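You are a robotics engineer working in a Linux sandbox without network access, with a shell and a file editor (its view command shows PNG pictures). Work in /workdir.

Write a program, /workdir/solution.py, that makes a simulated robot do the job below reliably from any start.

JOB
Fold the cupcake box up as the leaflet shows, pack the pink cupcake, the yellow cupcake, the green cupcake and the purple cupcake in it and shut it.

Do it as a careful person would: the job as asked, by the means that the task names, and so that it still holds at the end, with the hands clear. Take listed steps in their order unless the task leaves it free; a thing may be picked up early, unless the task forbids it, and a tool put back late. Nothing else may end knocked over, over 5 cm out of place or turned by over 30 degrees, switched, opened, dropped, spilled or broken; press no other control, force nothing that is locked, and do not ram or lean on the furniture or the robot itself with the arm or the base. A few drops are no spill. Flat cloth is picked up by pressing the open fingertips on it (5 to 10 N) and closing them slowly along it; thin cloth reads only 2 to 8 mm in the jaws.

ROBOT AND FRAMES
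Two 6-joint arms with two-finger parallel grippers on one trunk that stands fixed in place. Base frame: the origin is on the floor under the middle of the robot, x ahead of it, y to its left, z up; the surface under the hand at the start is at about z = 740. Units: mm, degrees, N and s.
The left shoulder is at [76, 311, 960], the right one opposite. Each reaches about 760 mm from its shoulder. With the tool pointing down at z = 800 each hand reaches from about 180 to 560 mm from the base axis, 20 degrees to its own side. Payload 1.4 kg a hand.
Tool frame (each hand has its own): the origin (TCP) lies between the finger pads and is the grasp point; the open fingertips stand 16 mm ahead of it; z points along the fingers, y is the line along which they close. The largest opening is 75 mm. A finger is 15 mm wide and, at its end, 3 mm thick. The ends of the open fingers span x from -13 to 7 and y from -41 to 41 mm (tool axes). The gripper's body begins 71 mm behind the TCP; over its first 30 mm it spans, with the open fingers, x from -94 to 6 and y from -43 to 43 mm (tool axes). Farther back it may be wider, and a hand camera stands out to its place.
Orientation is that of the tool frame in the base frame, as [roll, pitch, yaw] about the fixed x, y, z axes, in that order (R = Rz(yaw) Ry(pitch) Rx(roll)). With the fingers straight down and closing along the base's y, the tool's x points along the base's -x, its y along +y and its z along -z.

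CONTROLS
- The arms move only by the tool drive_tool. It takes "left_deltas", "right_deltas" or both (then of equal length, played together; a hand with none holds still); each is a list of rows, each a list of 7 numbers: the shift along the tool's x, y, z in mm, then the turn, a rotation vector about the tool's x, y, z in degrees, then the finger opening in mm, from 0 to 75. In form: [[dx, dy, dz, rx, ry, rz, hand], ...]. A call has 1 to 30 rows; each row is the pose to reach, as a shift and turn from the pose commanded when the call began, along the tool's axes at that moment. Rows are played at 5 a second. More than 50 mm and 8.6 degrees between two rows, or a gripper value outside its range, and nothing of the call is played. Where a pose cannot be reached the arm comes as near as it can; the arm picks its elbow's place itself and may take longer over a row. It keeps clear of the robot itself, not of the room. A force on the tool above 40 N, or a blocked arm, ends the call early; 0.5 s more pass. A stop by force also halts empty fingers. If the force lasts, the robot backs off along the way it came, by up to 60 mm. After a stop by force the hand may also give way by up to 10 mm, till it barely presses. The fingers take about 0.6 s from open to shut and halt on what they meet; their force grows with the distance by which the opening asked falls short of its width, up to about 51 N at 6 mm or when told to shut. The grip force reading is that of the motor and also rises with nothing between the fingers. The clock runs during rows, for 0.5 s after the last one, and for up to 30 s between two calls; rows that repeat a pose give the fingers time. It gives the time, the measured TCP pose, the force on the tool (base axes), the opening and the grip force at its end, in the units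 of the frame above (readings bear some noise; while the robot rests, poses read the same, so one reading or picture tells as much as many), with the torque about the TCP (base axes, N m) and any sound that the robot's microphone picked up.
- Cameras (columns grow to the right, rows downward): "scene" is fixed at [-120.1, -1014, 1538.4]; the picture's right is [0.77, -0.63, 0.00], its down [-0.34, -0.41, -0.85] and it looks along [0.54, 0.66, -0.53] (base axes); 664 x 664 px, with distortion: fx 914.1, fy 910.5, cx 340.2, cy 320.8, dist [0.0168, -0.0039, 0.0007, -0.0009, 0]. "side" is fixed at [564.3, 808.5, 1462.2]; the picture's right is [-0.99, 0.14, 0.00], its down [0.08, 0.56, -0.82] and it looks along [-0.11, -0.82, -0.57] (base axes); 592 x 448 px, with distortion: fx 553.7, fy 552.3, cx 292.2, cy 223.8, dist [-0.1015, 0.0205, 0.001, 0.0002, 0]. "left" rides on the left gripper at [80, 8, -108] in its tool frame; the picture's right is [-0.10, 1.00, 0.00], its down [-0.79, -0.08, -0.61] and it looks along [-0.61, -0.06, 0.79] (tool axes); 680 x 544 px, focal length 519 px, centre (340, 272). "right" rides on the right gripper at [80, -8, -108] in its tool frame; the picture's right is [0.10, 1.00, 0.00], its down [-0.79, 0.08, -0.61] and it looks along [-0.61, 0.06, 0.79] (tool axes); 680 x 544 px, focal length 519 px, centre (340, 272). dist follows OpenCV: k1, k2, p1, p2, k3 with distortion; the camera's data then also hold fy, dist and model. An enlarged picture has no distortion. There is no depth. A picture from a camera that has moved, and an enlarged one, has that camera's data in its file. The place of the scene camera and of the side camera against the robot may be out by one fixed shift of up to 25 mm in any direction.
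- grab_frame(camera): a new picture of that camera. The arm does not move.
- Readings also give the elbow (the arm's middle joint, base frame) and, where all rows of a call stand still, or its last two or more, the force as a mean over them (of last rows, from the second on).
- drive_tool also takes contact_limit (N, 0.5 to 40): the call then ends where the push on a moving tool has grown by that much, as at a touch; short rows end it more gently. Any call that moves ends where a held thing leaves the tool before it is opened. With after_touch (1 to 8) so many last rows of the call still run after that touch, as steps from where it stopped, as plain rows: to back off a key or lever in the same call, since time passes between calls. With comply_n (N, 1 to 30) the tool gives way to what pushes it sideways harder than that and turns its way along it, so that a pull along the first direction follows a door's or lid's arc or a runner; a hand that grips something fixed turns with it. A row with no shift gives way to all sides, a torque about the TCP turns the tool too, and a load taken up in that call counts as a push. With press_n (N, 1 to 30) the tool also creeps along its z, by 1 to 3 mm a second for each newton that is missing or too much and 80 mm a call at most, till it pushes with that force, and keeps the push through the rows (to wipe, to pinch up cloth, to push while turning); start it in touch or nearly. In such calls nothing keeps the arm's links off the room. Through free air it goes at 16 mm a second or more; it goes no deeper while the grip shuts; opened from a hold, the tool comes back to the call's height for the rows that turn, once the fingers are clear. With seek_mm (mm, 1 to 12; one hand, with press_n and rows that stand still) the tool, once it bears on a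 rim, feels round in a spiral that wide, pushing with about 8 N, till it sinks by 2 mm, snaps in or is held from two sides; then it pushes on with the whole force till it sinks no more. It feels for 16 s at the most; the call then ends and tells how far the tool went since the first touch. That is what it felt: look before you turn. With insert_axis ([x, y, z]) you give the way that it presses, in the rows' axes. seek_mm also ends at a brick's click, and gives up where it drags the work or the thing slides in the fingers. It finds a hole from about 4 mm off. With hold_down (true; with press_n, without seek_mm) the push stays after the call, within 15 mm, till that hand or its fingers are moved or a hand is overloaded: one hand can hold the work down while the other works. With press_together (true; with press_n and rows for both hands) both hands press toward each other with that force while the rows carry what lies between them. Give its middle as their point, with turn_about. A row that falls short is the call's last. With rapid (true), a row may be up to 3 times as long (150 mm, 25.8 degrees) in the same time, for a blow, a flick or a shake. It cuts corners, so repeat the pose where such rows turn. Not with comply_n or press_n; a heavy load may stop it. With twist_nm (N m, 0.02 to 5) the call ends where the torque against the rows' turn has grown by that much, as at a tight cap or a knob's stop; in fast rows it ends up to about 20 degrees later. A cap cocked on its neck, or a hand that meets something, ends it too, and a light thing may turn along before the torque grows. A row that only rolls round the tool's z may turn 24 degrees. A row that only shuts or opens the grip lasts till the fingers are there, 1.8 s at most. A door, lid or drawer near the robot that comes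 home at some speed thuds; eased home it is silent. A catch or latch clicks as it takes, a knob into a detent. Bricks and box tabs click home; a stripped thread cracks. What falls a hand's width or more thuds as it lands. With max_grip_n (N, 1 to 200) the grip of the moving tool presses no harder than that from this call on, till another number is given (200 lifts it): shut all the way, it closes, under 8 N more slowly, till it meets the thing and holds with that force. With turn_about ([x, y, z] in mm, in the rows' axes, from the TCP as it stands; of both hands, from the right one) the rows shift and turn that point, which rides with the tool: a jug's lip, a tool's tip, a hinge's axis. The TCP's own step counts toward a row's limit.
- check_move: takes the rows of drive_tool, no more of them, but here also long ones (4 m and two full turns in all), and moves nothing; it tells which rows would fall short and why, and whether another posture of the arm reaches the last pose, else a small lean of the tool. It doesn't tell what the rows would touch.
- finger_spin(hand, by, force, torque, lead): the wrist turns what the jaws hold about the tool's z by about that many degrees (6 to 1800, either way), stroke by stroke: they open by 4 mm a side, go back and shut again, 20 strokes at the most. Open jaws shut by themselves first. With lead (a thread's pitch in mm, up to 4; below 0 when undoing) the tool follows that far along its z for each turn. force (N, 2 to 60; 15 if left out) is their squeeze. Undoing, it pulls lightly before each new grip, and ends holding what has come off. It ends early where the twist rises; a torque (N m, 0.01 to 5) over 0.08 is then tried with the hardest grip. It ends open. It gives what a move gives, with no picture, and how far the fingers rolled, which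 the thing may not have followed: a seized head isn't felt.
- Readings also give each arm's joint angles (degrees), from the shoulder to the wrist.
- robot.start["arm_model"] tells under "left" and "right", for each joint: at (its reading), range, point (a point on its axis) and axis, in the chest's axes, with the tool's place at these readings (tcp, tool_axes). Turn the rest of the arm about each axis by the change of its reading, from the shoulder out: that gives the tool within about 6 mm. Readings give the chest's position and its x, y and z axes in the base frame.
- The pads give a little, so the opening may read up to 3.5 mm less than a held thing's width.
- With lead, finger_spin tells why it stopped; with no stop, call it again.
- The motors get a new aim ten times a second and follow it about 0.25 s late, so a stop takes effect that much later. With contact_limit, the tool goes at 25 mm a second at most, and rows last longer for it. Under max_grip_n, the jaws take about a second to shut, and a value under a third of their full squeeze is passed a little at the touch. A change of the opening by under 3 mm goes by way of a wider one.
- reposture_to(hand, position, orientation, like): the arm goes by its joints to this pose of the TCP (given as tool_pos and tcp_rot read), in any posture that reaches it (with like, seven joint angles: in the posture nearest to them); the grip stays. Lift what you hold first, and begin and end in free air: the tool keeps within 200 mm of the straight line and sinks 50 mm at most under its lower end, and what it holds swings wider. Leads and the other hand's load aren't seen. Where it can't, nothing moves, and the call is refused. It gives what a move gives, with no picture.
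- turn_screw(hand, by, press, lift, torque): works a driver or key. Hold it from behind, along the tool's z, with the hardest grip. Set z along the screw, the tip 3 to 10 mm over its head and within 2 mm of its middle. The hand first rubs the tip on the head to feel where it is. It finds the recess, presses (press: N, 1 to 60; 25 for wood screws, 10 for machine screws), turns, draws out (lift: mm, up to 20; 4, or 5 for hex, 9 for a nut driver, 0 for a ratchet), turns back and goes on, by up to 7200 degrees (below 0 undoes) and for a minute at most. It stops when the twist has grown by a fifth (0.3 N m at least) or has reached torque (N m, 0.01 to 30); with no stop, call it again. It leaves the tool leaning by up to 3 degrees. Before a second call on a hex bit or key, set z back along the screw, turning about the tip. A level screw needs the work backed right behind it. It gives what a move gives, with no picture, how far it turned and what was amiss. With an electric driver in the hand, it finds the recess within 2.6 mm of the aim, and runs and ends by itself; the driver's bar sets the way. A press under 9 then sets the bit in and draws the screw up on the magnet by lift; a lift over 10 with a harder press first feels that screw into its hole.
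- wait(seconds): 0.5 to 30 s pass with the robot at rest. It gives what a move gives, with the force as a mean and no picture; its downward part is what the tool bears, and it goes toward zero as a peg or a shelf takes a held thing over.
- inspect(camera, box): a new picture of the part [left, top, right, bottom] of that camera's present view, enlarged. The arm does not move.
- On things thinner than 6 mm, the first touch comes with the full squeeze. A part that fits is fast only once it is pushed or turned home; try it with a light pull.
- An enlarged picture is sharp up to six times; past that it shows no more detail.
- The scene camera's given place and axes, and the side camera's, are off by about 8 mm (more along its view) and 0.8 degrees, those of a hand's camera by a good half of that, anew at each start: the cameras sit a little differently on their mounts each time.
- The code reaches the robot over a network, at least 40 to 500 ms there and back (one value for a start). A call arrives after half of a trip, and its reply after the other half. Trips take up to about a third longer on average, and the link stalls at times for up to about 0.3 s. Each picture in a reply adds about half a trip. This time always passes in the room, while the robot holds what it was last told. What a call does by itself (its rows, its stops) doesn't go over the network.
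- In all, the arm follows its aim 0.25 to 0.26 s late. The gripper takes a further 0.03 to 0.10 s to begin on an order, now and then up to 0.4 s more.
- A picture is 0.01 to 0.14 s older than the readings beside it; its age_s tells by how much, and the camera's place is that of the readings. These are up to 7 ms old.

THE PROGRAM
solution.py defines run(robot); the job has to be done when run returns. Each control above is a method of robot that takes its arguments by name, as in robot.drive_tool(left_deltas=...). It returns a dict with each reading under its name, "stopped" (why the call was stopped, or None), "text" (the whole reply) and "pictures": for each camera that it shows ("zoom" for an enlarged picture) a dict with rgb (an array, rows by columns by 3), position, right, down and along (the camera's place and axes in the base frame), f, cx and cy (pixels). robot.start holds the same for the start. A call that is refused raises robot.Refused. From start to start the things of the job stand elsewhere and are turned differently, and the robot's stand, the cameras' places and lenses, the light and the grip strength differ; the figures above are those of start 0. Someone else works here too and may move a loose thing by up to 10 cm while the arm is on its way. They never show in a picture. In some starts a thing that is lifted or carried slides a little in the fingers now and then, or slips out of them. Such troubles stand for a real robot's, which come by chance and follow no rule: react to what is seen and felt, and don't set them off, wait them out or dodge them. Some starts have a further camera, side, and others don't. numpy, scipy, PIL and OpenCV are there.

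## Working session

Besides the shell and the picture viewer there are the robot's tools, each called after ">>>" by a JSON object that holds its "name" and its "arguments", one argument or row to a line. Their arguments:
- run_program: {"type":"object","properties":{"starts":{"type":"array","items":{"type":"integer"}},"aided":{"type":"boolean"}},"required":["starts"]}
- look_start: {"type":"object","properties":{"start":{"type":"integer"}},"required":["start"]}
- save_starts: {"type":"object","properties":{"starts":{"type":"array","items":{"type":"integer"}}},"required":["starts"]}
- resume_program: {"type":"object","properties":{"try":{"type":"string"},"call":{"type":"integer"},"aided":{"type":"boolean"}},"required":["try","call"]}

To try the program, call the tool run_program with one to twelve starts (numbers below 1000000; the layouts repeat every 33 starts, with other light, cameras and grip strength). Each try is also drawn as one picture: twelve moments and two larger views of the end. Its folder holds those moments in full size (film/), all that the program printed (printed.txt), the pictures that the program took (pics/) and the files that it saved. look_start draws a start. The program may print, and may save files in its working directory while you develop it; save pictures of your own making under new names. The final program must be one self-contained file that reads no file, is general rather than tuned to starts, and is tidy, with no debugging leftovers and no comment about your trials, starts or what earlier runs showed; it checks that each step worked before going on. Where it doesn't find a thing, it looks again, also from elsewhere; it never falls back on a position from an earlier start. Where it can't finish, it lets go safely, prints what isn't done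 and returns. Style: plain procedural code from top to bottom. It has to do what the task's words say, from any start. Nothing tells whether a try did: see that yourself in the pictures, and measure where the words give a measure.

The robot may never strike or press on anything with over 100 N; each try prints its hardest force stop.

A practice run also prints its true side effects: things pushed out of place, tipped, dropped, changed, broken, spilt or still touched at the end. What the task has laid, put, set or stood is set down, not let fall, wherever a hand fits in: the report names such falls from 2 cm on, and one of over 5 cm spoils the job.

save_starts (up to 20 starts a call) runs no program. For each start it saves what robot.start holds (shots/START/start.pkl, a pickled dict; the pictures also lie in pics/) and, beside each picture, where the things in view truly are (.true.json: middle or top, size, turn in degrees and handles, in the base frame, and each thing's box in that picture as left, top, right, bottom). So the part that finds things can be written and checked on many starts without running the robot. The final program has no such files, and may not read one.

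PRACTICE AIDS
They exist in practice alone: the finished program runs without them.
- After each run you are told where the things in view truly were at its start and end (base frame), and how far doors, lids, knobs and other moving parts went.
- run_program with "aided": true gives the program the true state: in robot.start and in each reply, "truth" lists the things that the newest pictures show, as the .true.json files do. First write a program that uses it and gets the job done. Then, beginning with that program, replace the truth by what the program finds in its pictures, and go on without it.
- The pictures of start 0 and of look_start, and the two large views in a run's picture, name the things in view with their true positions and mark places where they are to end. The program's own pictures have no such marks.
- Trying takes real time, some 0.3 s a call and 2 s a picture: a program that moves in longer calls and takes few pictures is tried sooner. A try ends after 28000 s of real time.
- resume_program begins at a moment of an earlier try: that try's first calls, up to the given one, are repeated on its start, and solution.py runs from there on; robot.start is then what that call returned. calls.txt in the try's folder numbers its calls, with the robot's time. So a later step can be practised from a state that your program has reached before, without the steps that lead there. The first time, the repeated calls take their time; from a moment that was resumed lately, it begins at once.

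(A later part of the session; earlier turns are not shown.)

```bash
cd /workdir; cat src/a_kin.py src/b_box.py src/c_arm.py
```

```text
import math

import cv2
import numpy as np
from scipy import ndimage
from scipy.optimize import least_squares
from scipy.spatial.transform import Rotation

TABLE_Z = 740.0
X, Y, UP = np.eye(3)
SIDE = {"left": 1.0, "right": -1.0}
OTHER = {"left": "right", "right": "left"}


# ---------------------------------------------------------------- poses

def unit(v):
    v = np.asarray(v, float)
    return v / np.linalg.norm(v)


def rot(vector):
    """Rotation matrix of a rotation vector given in degrees."""
    return cv2.Rodrigues(np.radians(np.asarray(vector, float)))[0]


def rot_vector(R):
    return np.degrees(Rotation.from_matrix(R).as_rotvec())


def pose(R, p):
    T = np.zeros(np.shape(R)[:-2] + (4, 4))
    T[..., :3, :3], T[..., :3, 3], T[..., 3, 3] = R, p, 1.0
    return T


def shift(d):
    return pose(np.eye(3), d)


def turn(point, vector):
    """The turn by a rotation vector about an axis through the point."""
    R = rot(vector)
    return pose(R, np.asarray(point, float) - R @ np.asarray(point, float))


def inverse(T):
    return pose(T[:3, :3].T, -T[:3, :3].T @ T[:3, 3])


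def apply(T, points):
    return np.asarray(points, float) @ T[:3, :3].T + T[:3, 3]


def between(A, B, t):
    return pose(A[:3, :3] @ rot(t * rot_vector(A[:3, :3].T @ B[:3, :3])), A[:3, 3] * (1 - t) + B[:3, 3] * t)


def wrap(angle):
    return (angle + 180.0) % 360.0 - 180.0


def sin(angle):
    return math.sin(math.radians(angle))


def cos(angle):
    return math.cos(math.radians(angle))


def heading(angle):
    return X * cos(angle) + Y * sin(angle)


def bearing(v):
    return math.degrees(math.atan2(v[1], v[0]))


def tool(tip, along, camera):
    """The tool pose with the fingertips at tip, pointing along, and the camera on the given side."""
    z = unit(along)
    x = unit(np.asarray(camera, float) - z * (z @ camera))
    return pose(np.stack([x, np.cross(z, x), z], 1), np.asarray(tip, float) - 16.0 * z)


def tip_of(T):
    return T[..., :3, 3] + 16.0 * T[..., :3, 2]


# ---------------------------------------------------------------- the arms' geometry

LOW = np.array([-148.0, -88.0, 2.0, -88.0, 2.0, -118.0])
HIGH = np.array([173.0, 118.0, 175.0, 88.0, 178.0, 118.0])


def shoulder(hand):
    return np.array([60.0, 300.0 * SIDE[hand], 960.0])


def joint_angles(hand, T):
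    """Joint angles (elbow up) for a tool pose or an array of them; the elbow is straight where out of reach."""
    s = SIDE[hand]
    x, z = T[..., :3, 0], T[..., :3, 2]
    w = T[..., :3, 3] - 166.2 * z - 44.2 * x - shoulder(hand)
    azimuth = np.arctan2(w[..., 1], w[..., 0])
    radial = np.stack([np.cos(azimuth), np.sin(azimuth), 0 * azimuth], -1)
    pitch = np.arctan2((z * radial).sum(-1), z[..., 2]) % (2 * np.pi)
    r = np.hypot(w[..., 0], w[..., 1]) - 20.0 - 74.0 * np.sin(pitch)
    h = w[..., 2] - 74.0 * np.cos(pitch)
    elbow = np.arccos(np.clip((r * r + h * h - 264.0 ** 2 - 252.2 ** 2) / (2 * 264.0 * 252.2), -1, 1))
    lean = np.arctan2(r, h) - np.arctan2(252.2 * np.sin(elbow), 264.0 + 252.2 * np.cos(elbow))
    elbow = elbow + np.radians(13.75)
    swing = np.arcsin(np.clip((z * np.cross(UP, radial)).sum(-1), -1, 1))
    x0 = np.cos(pitch)[..., None] * radial - np.sin(pitch)[..., None] * UP
    roll = np.arctan2((x * np.cross(z, x0)).sum(-1), (x * x0).sum(-1))
    return np.degrees(np.stack([-s * azimuth, lean, elbow, pitch - lean - elbow, s * swing + np.pi / 2, -s * roll], -1))


def chain(hand, q):
    """The tool pose for joint angles (or an array of them), with a point on each joint's axis and the axes."""
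    s = SIDE[hand]
    q = np.moveaxis(np.radians(q), -1, 0)[..., None]
    radial = X * np.cos(q[0]) - s * Y * np.sin(q[0])
    lateral = Y * np.cos(q[0]) + s * X * np.sin(q[0])

    def leaning(angle):
        return radial * np.sin(angle) + UP * np.cos(angle)

    pitch, swing, roll = q[1] + q[2] + q[3], s * (q[4] - np.pi / 2), -s * q[5]
    root = shoulder(hand) + 20.0 * radial
    elbow = root + 264.0 * leaning(q[1])
    wrist = elbow + 252.2 * leaning(q[1] + q[2] - np.radians(13.75))
    swivel = wrist + 74.0 * leaning(pitch)
    x0 = leaning(pitch + np.pi / 2)
    y0 = lateral * np.cos(swing) - leaning(pitch) * np.sin(swing)
    z = leaning(pitch) * np.cos(swing) + lateral * np.sin(swing)
    x = x0 * np.cos(roll) + y0 * np.sin(roll)
    y = y0 * np.cos(roll) - x0 * np.sin(roll)
    return (pose(np.stack([x, y, z], -1), swivel + 166.2 * z + 44.2 * x),
            np.stack([root - 20.0 * radial, root, elbow, wrist, swivel, swivel], -2),
            np.stack([0 * z - s * UP, lateral, lateral, lateral, -s * x0, -s * z], -2))


# ---------------------------------------------------------------- the box

CARD = 3.0


def box_panels():
    """Each panel's parent, a point of its crease, the way out from the crease and its outline, as it lies flat."""
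    def symmetric(half):
        return half + [(-x, y) for x, y in half[::-1]]

    panels = {
        "base": (None, (0, 0), X, symmetric([(76.5, -81.5), (76.5, 81.5)])),
        "front": ("base", (0, -81.5), -Y, symmetric([(74.1, -134.7), (74.1, -81.5)])),
        "rim": ("front", (0, -134.7), -Y, symmetric([(74.1, -141.4), (74.1, -134.7)])),
        "inner": ("rim", (0, -141.4), -Y, symmetric([(24, -193.7), (26, -196.7), (58, -196.7), (60, -193.7),
                                                     (71.2, -193.7), (74.1, -141.4)])),
        "back": ("base", (0, 81.5), Y, symmetric([(74.1, 81.5), (74.1, 134.8)])),
        "lid": ("back", (0, 134.8), Y, symmetric([(72, 134.8), (72, 288)])),
        "flap": ("lid", (0, 288), Y, symmetric([(67.8, 288), (55.9, 333.5)]))}
    ear = [(80, 78), (128.1, 78), (128.1, 119), (118.3, 138.7), (80, 138.7)]
    wing = [(72, 140.8), (82, 143.2), (91, 149.4), (99.6, 159.2), (108.2, 172), (117.5, 190), (117.5, 264), (72, 282)]
    for name, s in (("right", 1), ("left", -1)):
        def mirrored(outline, t=1):
            return [(s * x, t * y) for x, y in outline][::s * t]

        panels[name + " side"] = ("base", (s * 76.5, 0), s * X, mirrored([(76.5, -78), (130, -78), (130, 78), (76.5, 78)]))
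        panels[name + " front ear"] = (name + " side", (s * 104, -78), -Y, mirrored(ear, -1))
        panels[name + " back ear"] = (name + " side", (s * 104, 78), Y, mirrored(ear))
        panels[name + " wing"] = ("lid", (s * 72, 227), s * X, mirrored(wing))
    return {name: {"parent": parent, "crease": np.array([*point, CARD / 2]), "out": out, "axis": np.cross(out, UP),
                   "outline": np.array([(x, y, CARD / 2) for x, y in outline])}
            for name, (parent, point, out, outline) in panels.items()}


PANELS = box_panels()


def place_pose(place):
    """The pose of the box's base for a place (x, y, turn) on the table."""
    return pose(rot(UP * place[2]), [place[0], place[1], TABLE_Z])


def folded(name, angles):
    """The pose that takes a panel from lying flat to where these crease angles put it."""
    panel = PANELS[name]
    if panel["parent"] is None:
        return np.eye(4)
    return folded(panel["parent"], angles) @ turn(panel["crease"], panel["axis"] * angles.get(name, 0.0))


# ---------------------------------------------------------------- moving the arms

STIFFNESS = np.array([80.0, 80.0, 80.0, 10.0, 10.0, 10.0])  # N m per radian
OPEN = 75.0
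NO_FORCE = np.zeros(3)
ARM = {}


class Trouble(Exception):
    """A step did not go as it should."""


def step(T, opening, force=NO_FORCE, finger=0.0):
    """A tool pose and opening, with the force to exert at the tips' middle or (finger +-1) at one tip."""
    return T, float(opening), np.asarray(force, float), float(finger)


def moved(B, steps):
    return [step(B @ T, opening, B[:3, :3] @ force, finger) for T, opening, force, finger in steps]


def read_pose(reading, hand):
    R = Rotation.from_euler("xyz", reading[hand + "_tcp_rot"], degrees=True).as_matrix()
    return pose(R, reading[hand + "_tool_pos"])


def camera_pose(picture):
    return pose(np.stack([picture["right"], picture["down"], picture["along"]], 1), picture["position"])


def start_arms(robot):
    for hand in SIDE:
        T = read_pose(robot.start, hand)
        mount = inverse(T) @ camera_pose(robot.start["pictures"][hand])
        ARM[hand] = {"aim": T, "step": step(T, OPEN), "reading": robot.start, "offsets": np.zeros(6),
                     "base": np.eye(4), "given mount": mount, "mount": mount, "fingers": None}


def joints_at(hand, T):
    return joint_angles(hand, inverse(ARM[hand]["base"]) @ T)


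def corrected(hand, T):
    """The true pose for a pose as it is read."""
    return ARM[hand]["base"] @ chain(hand, joint_angles(hand, T) + ARM[hand]["offsets"])[0]


# Balls (tool x, y, z) that cover the camera and the gripper, and the radii of these and of the arm's balls.
HULL = np.array([[88.0, 0.0, -118.0], [-44.0, 0.0, -115.0], [-80.0, 55.0, -80.0], [-80.0, -55.0, -80.0],
                 [-5.0, 35.0, -80.0], [-5.0, -35.0, -80.0], [-12.0, 0.0, -40.0]])
RADII = np.array([28.0, 42.0, 20.0, 20.0, 16.0, 16.0, 22.0, 58.0, 42.0, 48.0, 36.0, 42.0, 58.0, 42.0])


def arm_balls(hand, q):
    """The middles of the balls that cover an arm, from the hand to the shoulder."""
    T, points, axes = chain(hand, q)
    root, elbow, wrist, swivel = (points[..., i, :] for i in range(1, 5))
    knee = elbow * 0.75 + wrist * 0.25 + np.cross(wrist - elbow, axes[..., 2, :]) * 0.18
    links = [swivel + 38.0 * SIDE[hand] * axes[..., 4, :], swivel, wrist * 1.05 - elbow * 0.05, (wrist + knee) / 2,
             knee, elbow, elbow * 0.6 + root * 0.4]
    hull = HULL @ np.swapaxes(T[..., :3, :3], -1, -2) + T[..., None, :3, 3]
    return np.concatenate([hull, np.stack(links, -2)], -2)


def joint_margin(hand, q):
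    """How far joint angles are from their limits (degrees), and the arm from the robot's shoulder plate (in 2 mm)."""
    balls = arm_balls(hand, q)[..., :10, :]
    plate = np.hypot(np.maximum(balls[..., 0] - 165.0, 0.0), np.maximum(balls[..., 2] - 920.0, 0.0)) - RADII[:10]
    return np.minimum(np.minimum(q - LOW, HIGH - q).min(-1), np.minimum(q[..., 2] - 26.0, plate.min(-1)) / 2)


def reach_margin(hand, T):
    q = joints_at(hand, T)
    return np.minimum(joint_margin(hand, q), (arm_balls(hand, q)[..., 2] - RADII - TABLE_Z).min(-1))


def arms_gap(left, right):
    """The least distance between the arms, for two sets of their balls."""
    distances = np.linalg.norm(left.reshape(-1, len(RADII), 1, 1, 3) - right.reshape(-1, len(RADII), 3), axis=-1)
    return (distances - RADII[:, None, None] - RADII).min()


def tool_pose(hand):
    return corrected(hand, read_pose(ARM[hand]["reading"], hand))


def jaw_gap(hand):
    return ARM[hand]["reading"][hand + "_opening"]


def give(hand, target):
    """How far each joint gives way under the force of a step (or of arrays of steps)."""
    T, opening, force, finger = target
    T, points, axes = chain(hand, joints_at(hand, T))
    contact = tip_of(T) + T[..., :3, 1] * np.asarray(finger * opening / 2)[..., None]
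    return np.degrees((np.cross(axes, contact[..., None, :] - points) * force[..., None, :]).sum(-1) / 1000.0 / STIFFNESS)


def aim_for(hand, target):
    """The pose to command: the joints are springs, so a force is asked for by aiming beyond the contact."""
    return chain(hand, joints_at(hand, target[0]) + give(hand, target) - ARM[hand]["offsets"])[0]


def blend(a, b, t):
    return step(between(a[0], b[0], t), *(u * (1 - t) + v * t for u, v in zip(a[1:], b[1:])))


def drive_together(robot, plans, pace=1.0, rest=0, **options):
    """Takes each hand through its steps; pace 1 is as fast as rows may go, and rest rows follow at the end."""
    rows = [{hand: (ARM[hand]["aim"], ARM[hand]["step"]) for hand in plans}]
    for targets in zip(*plans.values()):
        last = rows[-1]
        moves = [inverse(last[hand][0]) @ aim_for(hand, target) for hand, target in zip(plans, targets)]
        size = max(max(np.linalg.norm(D[:3, 3]) / 42.0, np.linalg.norm(rot_vector(D[:3, :3])) / 7.2) for D in moves)
        count = math.ceil(max(size, 0.01) / pace)
        for i in range(count):
            steps = {hand: blend(last[hand][1], target, (i + 1) / count) for hand, target in zip(plans, targets)}
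            rows.append({hand: (aim_for(hand, steps[hand]), steps[hand]) for hand in plans})
    rows += [rows[-1]] * rest
    for first in range(1, len(rows), 24):
        part = rows[first:first + 24]
        for hand in plans:
            deltas = [(inverse(ARM[hand]["aim"]) @ row[hand][0], row[hand][1][1]) for row in part]
            options[hand + "_deltas"] = [[*D[:3, 3].tolist(), *rot_vector(D[:3, :3]).tolist(), opening] for D, opening in deltas]
            ARM[hand]["aim"], ARM[hand]["step"] = part[-1][hand]
        reading = robot.drive_tool(**options)
        for arm in ARM.values():
            arm["reading"] = reading
        if reading["stopped"] or "would meet" in reading["text"] or "out of reach" in reading["text"]:
            for hand, arm in ARM.items():
                arm["aim"], arm["step"] = read_pose(reading, hand), step(tool_pose(hand), arm["step"][1])
            raise Trouble("an arm was held up: %s" % (reading["stopped"] or "it fell short"))


def drive(robot, hand, steps, pace=1.0, rest=0, **options):
    drive_together(robot, {hand: steps}, pace, rest, **options)


def raised(T, height):
    return shift(UP * max(0.0, TABLE_Z + height - tip_of(T)[2])) @ T


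def route(hand, start, end, height):
    """Poses from start up to a height, across by the joints, and to above end."""
    a, b = joints_at(hand, raised(start, height)), joints_at(hand, raised(end, height))
    count = max(1, math.ceil(np.abs(b - a).max() / 20.0))
    return [raised(ARM[hand]["base"] @ chain(hand, a + (b - a) * i / count)[0], height) for i in range(count + 1)]


def travel(robot, hand, target, height=120.0):
    T, opening = ARM[hand]["step"][:2]
    poses = route(hand, T, target[0], height)
    drive(robot, hand, [step(poses[0], opening)] + [step(P, target[1]) for P in poses[1:]] + [target])


def park(robot, hand):
    s = SIDE[hand]
    travel(robot, hand, step(tool([300.0, 430.0 * s, 1010.0], -UP, heading(180.0 - 20.0 * s)), OPEN))
```

```bash
cd /workdir; cat dev/h.py dev/x_cal.py dev/x_act.py dev/e14.py
```

```text
# ================= dev harness
import pickle, json, os, time as _time
np.set_printoptions(precision=1, suppress=True, linewidth=220)
LOG=open('log.txt','w')
def log(*a): print(*a,file=LOG,flush=True)
TH={}; D={'calls':0,'n':0}
BOX=globals().get('BOX',{})
def _upd(r):
    for t in r.get('truth',[]) or []: TH[t['name'].replace('cupcake box ','')]=t
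NAMES={'front wall':'front','wall top':'rim','inner wall':'inner','back wall':'back','lid':'lid','lid flap':'flap','right lid wing':'right wing','left lid wing':'left wing'}
SHORT={'front':'F','rim':'T','inner':'I','back':'B','lid':'L','flap':'P'}
def true_angles(): return {NAMES.get(k,k):t['now'] for k,t in TH.items() if 'now' in t}
def true_place(): b=TH['cupcake box']; return np.array([*b['centre'][:2],b['yaw']])
def tstr(r=None):
    if 'cupcake box' not in TH: return ''
    b=TH['cupcake box']; a=true_angles(); old=D.get('old',{}); s=''
    key=(*b['centre'],b['yaw'],b['tilt'])
    if key!=old.get('box'): s+='box(%d,%d,%d,%d t%d) '%key
    for k,v in a.items():
        if abs(v-old.get(k,0))>0.7: s+='%s=%.0f '%(SHORT.get(k) or ''.join(w[0] for w in k.split()),v); old[k]=v
    old['box']=key; D['old']=old
    return s
class Proxy:
    def __init__(s,r): s.r=r; s.start=r.start; s.Refused=r.Refused; _upd(r.start)
    def __getattr__(s,n):
        f=getattr(s.r,n)
        def g(**k):
            r=f(**k); D['calls']+=1; _upd(r); D['t']=r.get('time',D.get('t',0)); D['last']=r
            if n=='grab_frame':
                D['n']+=1; p=r['pictures'][k['camera']]
                ok,jpg=cv2.imencode('.jpg',np.ascontiguousarray(p['rgb'][...,::-1]),[1,95]); open('s%03d.jpg'%D['n'],'wb').write(jpg.tobytes())
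                pickle.dump(({a:b for a,b in p.items() if a!='rgb'},k['camera'],dict(TH),{h:{a:b for a,b in ARM[h].items() if a not in('reading','fingers')} for h in ARM},dict(CAST),dict(BOX)),open('s%03d.pkl'%D['n'],'wb'))
            if n in('drive_tool','wait'):
                odd=[l for l in r['text'].split('\n') if not l.startswith(('left_','right_','time','chest')) and 'joints allow' not in l]
                if odd: log('   ODD',str(odd)[:300])
            return r
        return g
def say(tag,*hands):
    out=[tag,'t%.0f'%D.get('t',0)]
    Bi=inverse(place_pose(true_place())) if 'cupcake box' in TH else np.eye(4)
    for h in hands:
        r=ARM[h]['reading']; out+=[h[0],apply(Bi,tip_of(tool_pose(h))).round(),'F',(-Bi[:3,:3]@r[h+'_wrist_force']).round(),'w%.0f'%r[h+'_opening']]
    log(*out,tstr())
def mark(name):
    pickle.dump((ARM,CAST,BOX,TH,D),open('ck_%s.pkl'%name,'wb')); log('MARK',name,'call',D['calls'])
def restore(run,name):
    a,c,b,t,d=pickle.load(open('/workdir/runs/%s/ck_%s.pkl'%(run,name),'rb')); ARM.update(a); CAST.update(c); BOX.update(b); t.update(TH); TH.update(t); D.update(d)
def zoom(robot,cam,P,half=170):
    c=pickle.load(open('/workdir/shots/%d/start.pkl'%D['start'],'rb'))['pictures'][cam]
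    d=np.asarray(P,float)-c['position']; z=d@c['along']; u=np.array([c['f']*(d@c['right'])/z+c['cx'],c['f']*(d@c['down'])/z+c['cy']]); hh=half*c['f']/z
    H,W=c['rgb'].shape[:2]; u=np.clip(u,hh,[W-hh,H-hh]); D['z']=D.get('z',0)+1
    r=robot.inspect(camera=cam,box=[int(u[0]-hh),int(u[1]-hh),int(u[0]+hh),int(u[1]+hh)]); cv2.imwrite('z%02d.jpg'%D['z'],np.ascontiguousarray(r['pictures']['zoom']['rgb'][...,::-1]))
def shown(hand, poses, points):
    """The share of the points that each tool pose's camera sees past the fingers."""
    C = poses @ ARM[hand]["mount"]
    local = np.einsum("nji,nkj->nki", C[:, :3, :3], points[None] - C[:, None, :3, 3])
    u, v = (local[..., i] / np.maximum(local[..., 2], 1.0) * 519.0 for i in (0, 1))
    fingers = (v > -100) & (np.abs(u) > 115) & (np.abs(u) < 270 + v)
    return ((np.abs(u) < 320) & (v > -255) & (v < 125) & ~fingers).mean(1)


def calibration_poses(hand, place, count=6):
    B = place_pose(place)
    outline = apply(B, np.vstack([points for name, (points, _) in EDGES.items() if name not in ("base", "back", "lid")]))[::5]
    poses = np.vstack([viewpoints(hand, apply(B, [0, y, 0]), d) for y in (-120, 0, 120, 240) for d in (300, 380, 480)])
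    tips = tip_of(poses)
    poses = poses[(tips[:, 2] > TABLE_Z + 110) & (tips[:, 0] < 560) & (tips[:, 1] * SIDE[hand] > -220)]
    merit = np.minimum(shown(hand, poses, outline), 0.6) - (tip_of(poses)[:, 2] - TABLE_Z) / 1000.0
    poses = poses[merit > merit.max() - 0.2]
    q = joint_angles(hand, poses)
    chosen = [int(merit[merit > merit.max() - 0.2].argmax())]
    while len(chosen) < count:
        apart = np.linalg.norm((q[:, None] - q[chosen]) * [1, 1, 1, 1, 1, 0.5], axis=-1).min(1)
        chosen.append(int(apart.argmax()))
    return poses[sorted(chosen, key=lambda i: q[i, 5])]


def survey(robot, place):
    sightings, tips = {}, {}
    for hand in SIDE:
        views = []
        for T in calibration_poses(hand, place):
            travel(robot, hand, step(T, OPEN))
            views.append(grab(robot, hand))
        park(robot, hand)
        ARM[hand]["fingers"], tips[hand] = find_fingers(views)
        sightings[hand] = []
        for view in views:
            view["seen"] = ~ARM[hand]["fingers"]
            found, q = find_blank([view], place, 90.0, place[2] + np.arange(-10, 11, 2))
            m = fit_camera(view, found)
            log(hand, joint_angles(hand, view["read"]).round(), found, '%.2f' % q, m and sum(len(x[0]) for x in m.values()))
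            if m:
                sightings[hand].append((view, inverse(place_pose(found)) @ view["C"]))
    place = calibrate(sightings, tips, place)
    for hand in SIDE:
        log(hand, ARM[hand]['offsets'], (inverse(ARM[hand]['given mount']) @ ARM[hand]['mount'])[:3, 3], ARM[hand]['base'][:3,3])
        for view, S in sightings[hand]:
            T = place_pose(place) @ S @ inverse(ARM[hand]['mount']); M = corrected(hand, view['read'])
            log('   ', tip_of(T) - tip_of(M), rot_vector(T[:3, :3] @ M[:3, :3].T), 'raw', tip_of(T) - tip_of(view['read']))
    return place
def leaning(out, lean, slant, camera):
    """The way the tool points and its camera's side: leaning towards out, and slanting towards the camera."""
    side = np.cross(UP, out) * camera
    back = out * math.sin(math.radians(lean)) + UP * math.cos(math.radians(lean))
    return -(back * math.cos(math.radians(slant)) + side * math.sin(math.radians(slant))), side


def finger_at(point, out, lean, slant, camera, opening, outer):
    """The tool pose with the pad's end of the outer (1) or inner (-1) finger at the point, and that finger's sign."""
    T = tool(point, *leaning(out, lean, slant, camera))
    finger = outer * np.sign(T[:3, 1] @ out)
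    return shift(-finger * opening / 2 * T[:3, 1] + UP * 6.5 * abs(math.sin(math.radians(slant)))) @ T, finger


def rate(hand, option, B):
    steps = [np.array(x) for x in zip(*moved(B, [s for part in option for s in part]))]
    q, bend = joints_at(hand, steps[0]), give(hand, steps)
    aim = q + bend - ARM[hand]['offsets']
    m = min(reach_margin(hand, steps[0]).min(), joint_margin(hand, aim).min() + 3, 3 * (18 - np.abs(bend).max()), 20)
    return m - 0.1 * np.abs(bend).max(), arm_balls(hand, np.r_[q, aim])


def best(hand, options, B):
    scores = [rate(hand, o, B)[0] for o in options.values()]
    k = list(options)[int(np.argmax(scores))]
    log('   option', hand, k, 'margin %.0f' % max(scores))
    if max(scores) < 0: raise Trouble('reach')
    return [moved(B, part) for part in options[k]]


def best2(hand, options, others, B):
    a = {k: rate(hand, o, B) for k, o in options.items()}; b = {k: rate(OTHER[hand], o, B) for k, o in others.items()}
    sc = {(i, j): (min(a[i][0], b[j][0], arms_gap(a[i][1], b[j][1]) / 3 - 10), a[i][0], b[j][0]) for i in a for j in b if a[i][0] > 0 and b[j][0] > 0}
    if not sc: raise Trouble('reach %.0f %.0f' % (max(x[0] for x in a.values()), max(x[0] for x in b.values())))
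    i, j = max(sc, key=lambda k: sc[k][0] + .02 * sum(sc[k]))
    log('   option', hand, i, j, np.array(sc[i, j]).round())
    if sc[i, j][0] < 0: raise Trouble('gap')
    return [moved(B, part) for part in options[i]], [moved(B, part) for part in others[j]]


def press_steps(point, force, azimuth, lean, camera, opening=0.0):
    T = tool(point, *leaning(heading(azimuth), lean, 0, camera))
    T = shift(UP * 3 * math.sin(math.radians(lean))) @ T
    above = step(shift(UP * 50) @ T, opening)
    return [above], [step(T, opening), step(T, opening, -UP * force)], [step(T, opening), above]


def press_options(point, force, leans=(0, 15, 30)):
    return {(a, l, c): press_steps(point, force, a, l, c) for a in range(0, 360, 30) for l in leans for c in (1, -1)}


def lift_steps(top, slant, camera, push=6.0, lean=15):
    crease, length = PANELS['lid']['crease'], 333.5 - 134.8
    def at(angle, gap, height, force):
        out = Y * math.cos(math.radians(angle)) + UP * math.sin(math.radians(angle))
        T, f = finger_at(crease + out * (length + 3 + gap) + UP * (height - 0.7), Y, lean, slant, camera, 0, 1)
        return step(T, 0, -out * force[0] - UP * force[1])
    lift = [at(12 * 0, 12, 0, (0, 0)), at(0, 12, 0, (0, 4)), at(0, 0, 0, (push + 3, 4))]
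    return [at(0, 12, 50, (0, 0))], lift, [at(a, 0, 0, (np.interp(a, [25, 45], [push, 7]), 0)) for a in [0, 5, 10, 15, 20, 25, 32, 45, top]], [at(top, 0, 0, (0, 0)), at(top, 30, 0, (0, 0))]


def fork_steps(name, length, along, tilt, slant, camera, end=110.0, lean=25.0, depth=20.0):
    """tilt: the attitude of the blank while it is in the air"""
    p = PANELS[name]; out = p['out']; crease = p['crease'] + p['axis'] * along
    def edge(a): return crease + length * (out * math.cos(math.radians(a)) + UP * math.sin(math.radians(a)))
    def at(a, lean, w, d=NO_FORCE, force=NO_FORCE):
        back = out * math.sin(math.radians(lean)) + UP * math.cos(math.radians(lean))
        normal = np.cross(p['axis'], out * math.cos(math.radians(a)) + UP * math.sin(math.radians(a)))
        T, f = finger_at(edge(a) - normal * 1.5 - back * depth + d, out, lean, slant, camera, max(w, 3.0), 1)
        return step(T, w, force)
    e = 90 - lean
    def gap(a): return depth * math.tan(math.radians(e - a)) + 3 / math.cos(math.radians(e - a))
    above = [at(0, lean, gap(0), out * 18 + UP * 70)]
    down = [at(0, lean, gap(0), out * 18), at(0, lean, gap(0), -out * 4)]
    close = [at(a, lean, gap(a), -out * 2) for a in (5, 10, 20, 35, 50)] + [at(e, lean, 0)]
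    fold = [at(a, 90 - a, 0, force=-UP * 5) for a in np.linspace(e, end, 5)]
    back = [at(a, 90 - a, 0) for a in np.linspace(end, e, 4)]
    away = [at(e, lean, 30), at(e, lean, 30, (out * math.sin(math.radians(lean)) + UP * math.cos(math.radians(lean))) * 40)]
    return moved(tilt, above), moved(tilt, down), moved(tilt, close), fold, back, away


def squeeze_steps(name, length, along, angle, target, slant, camera, roll=27.0, press=25.0):
    p = PANELS[name]; out = p['out']; crease = p['crease'] + p['axis'] * along
    first = 4.0
    d = (71.0 - 1.5 - length * sin(angle) * sin(first)) / cos(first) - length * cos(angle)
    d = min(d, length * sin(min(target - 90 - roll, 90)) / cos(roll) + 6)
    top = min(target, 90 + roll + math.degrees(math.asin(min(1, (d - 3) * cos(roll) / length))))
    thumb = crease - out * d + UP * 1.5
    def at(lean, w, dd=NO_FORCE, force=0.0):
        T, f = finger_at(thumb + dd, out, -lean, slant, camera, w, -1)
        return step(T, w, -UP * force, f)
    def gap(a, lean):
        if a < 90 + lean: return (d + length * cos(a)) * cos(lean) + length * sin(a) * sin(lean) + 1.5
        return (d * sin(a) + 1.5 - 1.5 * cos(a)) / sin(a - lean)
    above = [at(first, OPEN, out * 10 + UP * (length + 20))]
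    down = [at(first, OPEN, out * 10 + UP * 10), at(first, OPEN, UP * 10), at(first, OPEN), at(first, OPEN, force=press)]
    angles = np.linspace(angle, top, 9)
    leans = np.interp(angles, [angle, max(angle + 20, 95)], [first, roll])
    fold = [at(l, min(OPEN, gap(a, l) - 1.0), force=press) for a, l in zip(angles, leans)]
    undo = [at(first, OPEN, force=press), at(first, OPEN), at(first, OPEN, UP * (length + 20))]
    squeeze_steps.info = (round(d), round(top))
    return above, down, fold, undo


def now_place():
    return place_pose_inv(BOX['W'] @ place_pose(true_place()))
def place_pose_inv(B): return np.array([B[0, 3], B[1, 3], bearing(B[:3, 0])])
def nowB(): return BOX['W'] @ place_pose(true_place())
def say(tag,*hands):
    out=[tag,'t%.0f'%D.get('t',0)]; Bi=inverse(nowB())
    for h in hands:
        r=ARM[h]['reading']; out+=[h[0],apply(Bi,tip_of(tool_pose(h))).round(),'e',(Bi[:3,:3]@(tip_of(tool_pose(h))-tip_of(ARM[h]['step'][0]))).round(),'F',(-Bi[:3,:3]@r[h+'_wrist_force']).round(),'w%.0f'%r[h+'_opening']]
    log(*out,tstr())
SL=(-20,-10,0,10,20,30)
def rock(robot,h,point,force=6):
    B=nowB(); a=true_angles()['lid']; p=PANELS['lid']
    def steps(az,lean,cam):
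        T=tool(point,*leaning(heading(az),lean,0,cam))
        arc=[step(shift(apply(turn(p['crease'],p['axis']*t),point)-point)@T,0) for t in np.linspace(a+8,0,5)]
        return [step(shift(UP*25)@arc[0][0],0)],arc+[step(T,0,-UP*force)],arc[::-1]+[step(shift(UP*25)@arc[0][0],0)]
    H=best(h,{(az,l,c):steps(az,l,c) for az in (60,90,120) for l in (0,15,30) for c in (1,-1)},B)
    travel(robot,h,H[0][0]); drive(robot,h,H[1],.4); say('rock',h)
    return H[2]


def lift_steps(name, length, along, top, slant, camera, push=8.0, lean=4):
    p = PANELS[name]; out = p['out']; crease = p['crease'] + p['axis'] * along
    def at(angle, gap, height, force):
        radial = out * cos(angle) + UP * sin(angle)
        T, f = finger_at(crease + radial * (length + 3 + gap) + UP * (height - 1.2), out, lean, slant, camera, 0, 1)
        return step(T, 0, -radial * force[0] - UP * force[1] + np.cross(p['axis'], radial) * np.interp(angle, [0, 14, 30], [0, push * .45, 2]))
    touch = [at(0, 12, 0, (0, 0)), at(0, 12, 0, (0, 4)), at(0, 0, 0, (push, 4))]
    return [at(0, 12, 50, (0, 0))], touch, [at(a, 0, 0, (np.interp(a, [25, 45], [push, 7]), 0)) for a in [0, 5, 10, 15, 20, 25, 32, 45, top]], [at(top, 0, 0, (0, 0)), at(top, 25, 0, (0, 0)), at(top, 25, 20, (0, 0))]


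def hold_steps(point, force, azimuth, lean, camera):
    T = tool(point, *leaning(heading(azimuth), lean, 0, camera))
    T = shift(UP * 3 * sin(lean)) @ T
    above = step(shift(UP * 60) @ T, 0)
    return [above], [step(T, 0), step(T, 0, -UP * force[0] + force[1])], [step(T, 0), above]


def lift(robot, worker, name, length, along, holder_at, top=62, push=8.0, press=20):
    B = nowB(); helper = OTHER[worker]; out = PANELS[name]['out']; away = bearing(-out)
    L, H = best2(worker, {(s, c): lift_steps(name, length, along, top, s, c, push) for s in (-20, -10, 0, 10, 20) for c in (1, -1)},
                 {(a, l, c): hold_steps(np.array(holder_at), (press, out * push * .45), away + a, l, c) for a in range(-80, 81, 40) for l in (12, 28) for c in (1, -1)}, B)
    travel(robot, helper, H[0][0]); drive(robot, helper, H[1], .5); say('hold', helper)
    travel(robot, worker, L[0][0]); drive(robot, worker, L[1], .3); say('edge', worker)
    for s in L[2]: drive(robot, worker, [s], .1); say('lift', worker)
    drive(robot, worker, L[3], .5); say('off', worker); drive(robot, helper, H[2]); say('free')


def squeeze(robot, hand, name, length, along, target, rest=0):
    B = nowB(); a = true_angles()[name]
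    S = best(hand, {(s, c): squeeze_steps(name, length, along, a, target, s, c) for s in (-10, 0, 10, 20) for c in (1, -1)}, B); log(squeeze_steps.info)
    travel(robot, hand, S[0][0], 80); drive(robot, hand, S[1], .5); say('thumb', hand)
    for i in (0, 3, 6): drive(robot, hand, S[2][i:i + 3], .3); say('sq', hand)
    if rest: robot.wait(seconds=rest)
    drive(robot, hand, S[3], .5); say('undo', hand)


def drag(robot, h, to, P=(0, 0, 3.)):
    B = nowB(); d = np.array([*to, TABLE_Z]) - B[:3, 3]
    opts = {}
    for a in range(0, 360, 30):
        for l in (0, 15, 30):
            T = shift(UP * 3 * sin(l)) @ tool(P, *leaning(heading(a), 0, l, 1)); dl = B[:3, :3].T @ d; f = -UP * 7 + 3.4 * unit(dl)
            opts[a, l] = ([step(shift(UP * 70) @ T, 40)], [step(T, 40), step(T, 40, -UP * 7)], [step(T, 40, f), step(shift(dl) @ T, 40, f)], [step(shift(dl) @ T, 40), step(shift(dl + UP * 70) @ T, 40)])
    S = best(h, opts, B)
    travel(robot, h, S[0][0]); drive(robot, h, S[1] + S[2] + S[3], .4); say('dragged', h)


def upright(hand, point, lean=12.0, roll=0.0):
    """A tool pose with its tips at the point, leaning towards its own shoulder."""
    out = unit((point - shoulder(hand)) * [1, 1, 0])
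    return tool(point, out * sin(lean) - UP * cos(lean), rot(UP * roll) @ -out)


def drag2(robot, to, points):
    a = now_place(); to = np.array(to, float); to[2] = a[2] + wrap(to[2] - a[2])
    plans = {}
    for h, P in points.items():
        path = [apply(place_pose(a + (to - a) * t), [*P, 3.5]) for t in np.linspace(0, 1, 7)]
        T = [upright(h, p, 15) for p in path]; log(h, reach_margin(h, np.array(T)))
        plans[h] = [step(T[0], 0), step(T[0], 0, -UP * 7)] + [step(t, 0, -UP * 7 + 3.4 * unit(q - p)) for t, p, q in zip(T[1:], path, path[1:])] + [step(T[-1], 0), step(shift(UP * 80) @ T[-1], 0)]
        travel(robot, h, step(shift(UP * 80) @ T[0], 0))
    drive_together(robot, plans, .4); say('dragged', *points); log(now_place())


def lever_steps(name, length, along, top, slant, camera, push=7.0, lean=4):
    p = PANELS[name]; out = -p['out']; crease = p['crease'] + p['axis'] * along
    def at(angle, gap, height, force):
        radial = out * cos(angle) + UP * sin(angle)
        T, f = finger_at(crease + radial * (length + 3 + gap) + UP * (height - 1.2), out, lean, slant, camera, 0, 1)
        return step(T, 0, -radial * force[0] - UP * force[1])
    touch = [at(0, 12, 0, (0, 0)), at(0, 12, 0, (0, 4)), at(0, 0, 0, (push + 2, 4))]
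    arc = [at(a, 0, 0, (push, 0)) for a in np.linspace(0, top, 9)]
    return [at(0, 12, 50, (0, 0))], touch, arc, arc[-2:0:-1] + [at(3, 0, 0, (0, 0)), at(3, 15, 0, (0, 0)), at(3, 15, 40, (0, 0))]


def holds(name, point, press, side=0.0):
    out = PANELS[name]['out']
    return {(a, l, c): hold_steps(np.array(point), (press, -out * side), bearing(out) + a, l, c) for a in range(-120, 121, 40) for l in (5, 15, 28) for c in (1, -1)}


def lever(robot, worker, name, length, along, holder_at, top=45, press=16):
    B = nowB(); helper = OTHER[worker]
    L, H = best2(worker, {(s, c): lever_steps(name, length, along, top, s, c) for s in (-20, -10, 0, 10, 20) for c in (1, -1)}, holds(name, holder_at, press, 3), B)
    travel(robot, helper, H[0][0]); drive(robot, helper, H[1], .5); say('hold', helper)
    travel(robot, worker, L[0][0]); drive(robot, worker, L[1], .3); say('edge', worker)
    for i in (0, 2, 4, 6): drive(robot, worker, L[2][i:i + 2 + (i == 6)], .2); say('lift', worker)
    drive(robot, worker, L[3], .5); say('off', worker); drive(robot, helper, H[2]); say('free')


def tilt_steps(name, wall, along, top, slant, camera, angle):
    p, w = PANELS[name], PANELS[wall]
    grip = w['crease'] + w['axis'] * along + UP * 33
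    T = finger_at(grip, w['out'], 0, slant, camera, 0, 1)[0]
    arc = [step(shift(apply(turn(p['crease'], -p['axis'] * a), grip) - grip) @ T, 0) for a in np.linspace(0, top, 7)]
    wide = shift(w['out'] * 20 * cos(angle)) @ T
    return [step(shift(UP * 60) @ wide, OPEN)], [step(wide, OPEN), step(T, 50), step(T, 0)], arc, arc[::-1] + [step(T, 0, -UP * 2), step(wide, OPEN), step(shift(UP * 60) @ wide, OPEN)]


def tilt(robot, worker, name, wall, along, holder_at, top=45, press=16):
    B = nowB(); helper = OTHER[worker]; a = true_angles()[wall]
    L, H = best2(worker, {(s, c): tilt_steps(name, wall, along, top, s, c, a) for s in (-20, -10, 0, 10, 20) for c in (1, -1)}, holds(name, holder_at, press), B)
    travel(robot, helper, H[0][0]); drive(robot, helper, H[1], .5); say('hold', helper)
    travel(robot, worker, L[0][0]); drive(robot, worker, L[1], .5, rest=4); say('grip', worker)
    for i in (0, 2, 4): drive(robot, worker, L[2][i:i + 2 + (i == 4)], .3); say('lift', worker)
    drive(robot, helper, H[2]); say('free'); drive(robot, worker, L[3], .5); say('off', worker)


def squeeze_steps(name, length, along, angle, target, slant, camera, roll=32.0, press=18.0):
    p = PANELS[name]; out = p['out']; crease = p['crease'] + p['axis'] * along
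    first = -2.0
    d = min(68.0 - length * cos(angle), max(length * sin(min(target - 90 - roll, 90)) / cos(roll) + 6, 14))
    thumb = crease - out * d + UP * 1.5
    def at(lean, w, dd=NO_FORCE, force=0.0, shut=False):
        T, f = finger_at(thumb + dd, out, -lean, slant, camera, w, -1)
        return step(T, 0 if shut else w, -UP * force, f * (w / 75 if shut else 1))
    def gap(a, lean):
        if a < 90 + lean: return (d + length * cos(a)) * cos(lean) + length * sin(a) * sin(lean) + 1.5
        return (d * sin(a) + 1.5 - 1.5 * cos(a)) / sin(a - lean)
    above = [at(first, OPEN, out * 5 + UP * (length + 20))]
    down = [at(first, OPEN, out * 5 + UP * 10), at(first, OPEN, UP * 10), at(first, OPEN), at(first, OPEN, force=press)]
    stick = []; a, lean = angle, first
    h = length * sin(angle - first) - d * sin(first)
    for l in np.linspace(first, roll + 4, 9):
        if a - lean > 58: break
        lean = l; a = lean + math.degrees(math.asin(min(1, (h + d * sin(lean)) / length)))
        stick.append(at(lean, gap(a, lean), force=press, shut=True))
    fold = []; top = a
    if a - lean > 58:
        top = min(target, 90 + roll + math.degrees(math.asin(min(1, (d - 3) * cos(roll) / length))))
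        angles = np.linspace(a, top, 7)
        leans = np.interp(angles, [a, max(a + 20, 100)], [lean, roll])
        fold = [at(l, min(OPEN, gap(x, l) - 1.5), force=press) for x, l in zip(angles, leans)]
    undo = [at(first + 8, OPEN, force=press), at(first + 8, OPEN), at(first + 8, OPEN, UP * (length + 20))]
    squeeze_steps.info = (round(d), round(a), round(lean), round(top))
    return above, down, stick, fold, undo


def squeeze(robot, hand, name, length, along, target, rest=0):
    B = nowB(); a = true_angles()[name]
    S = best(hand, {(s, c): squeeze_steps(name, length, along, a, target, s, c) for s in (-10, 0, 10, 20) for c in (1, -1)}, B); log(squeeze_steps.info)
    travel(robot, hand, S[0][0], 70); drive(robot, hand, S[1], .5); say('thumb', hand)
    if S[2]:
        drive(robot, hand, S[2][:1], 1, rest=4, max_grip_n=10); say('grip', hand)
        for i in range(1, len(S[2]), 4): drive(robot, hand, S[2][i:i + 4], .3); say('roll', hand)
    for i in range(0, len(S[3]), 4): drive(robot, hand, S[3][i:i + 4], .3, max_grip_n=14); say('sq', hand)
    if rest: robot.wait(seconds=rest)
    drive(robot, hand, S[4], .5); say('undo', hand)
def run(robot):
    robot=Proxy(robot); restore('042_start10','l1')
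    park(robot,'left')
    for k in range(5):
        if true_angles()['left side']<86: squeeze(robot,'right','left side',53.5,0,175); mark('s%d'%k)
```

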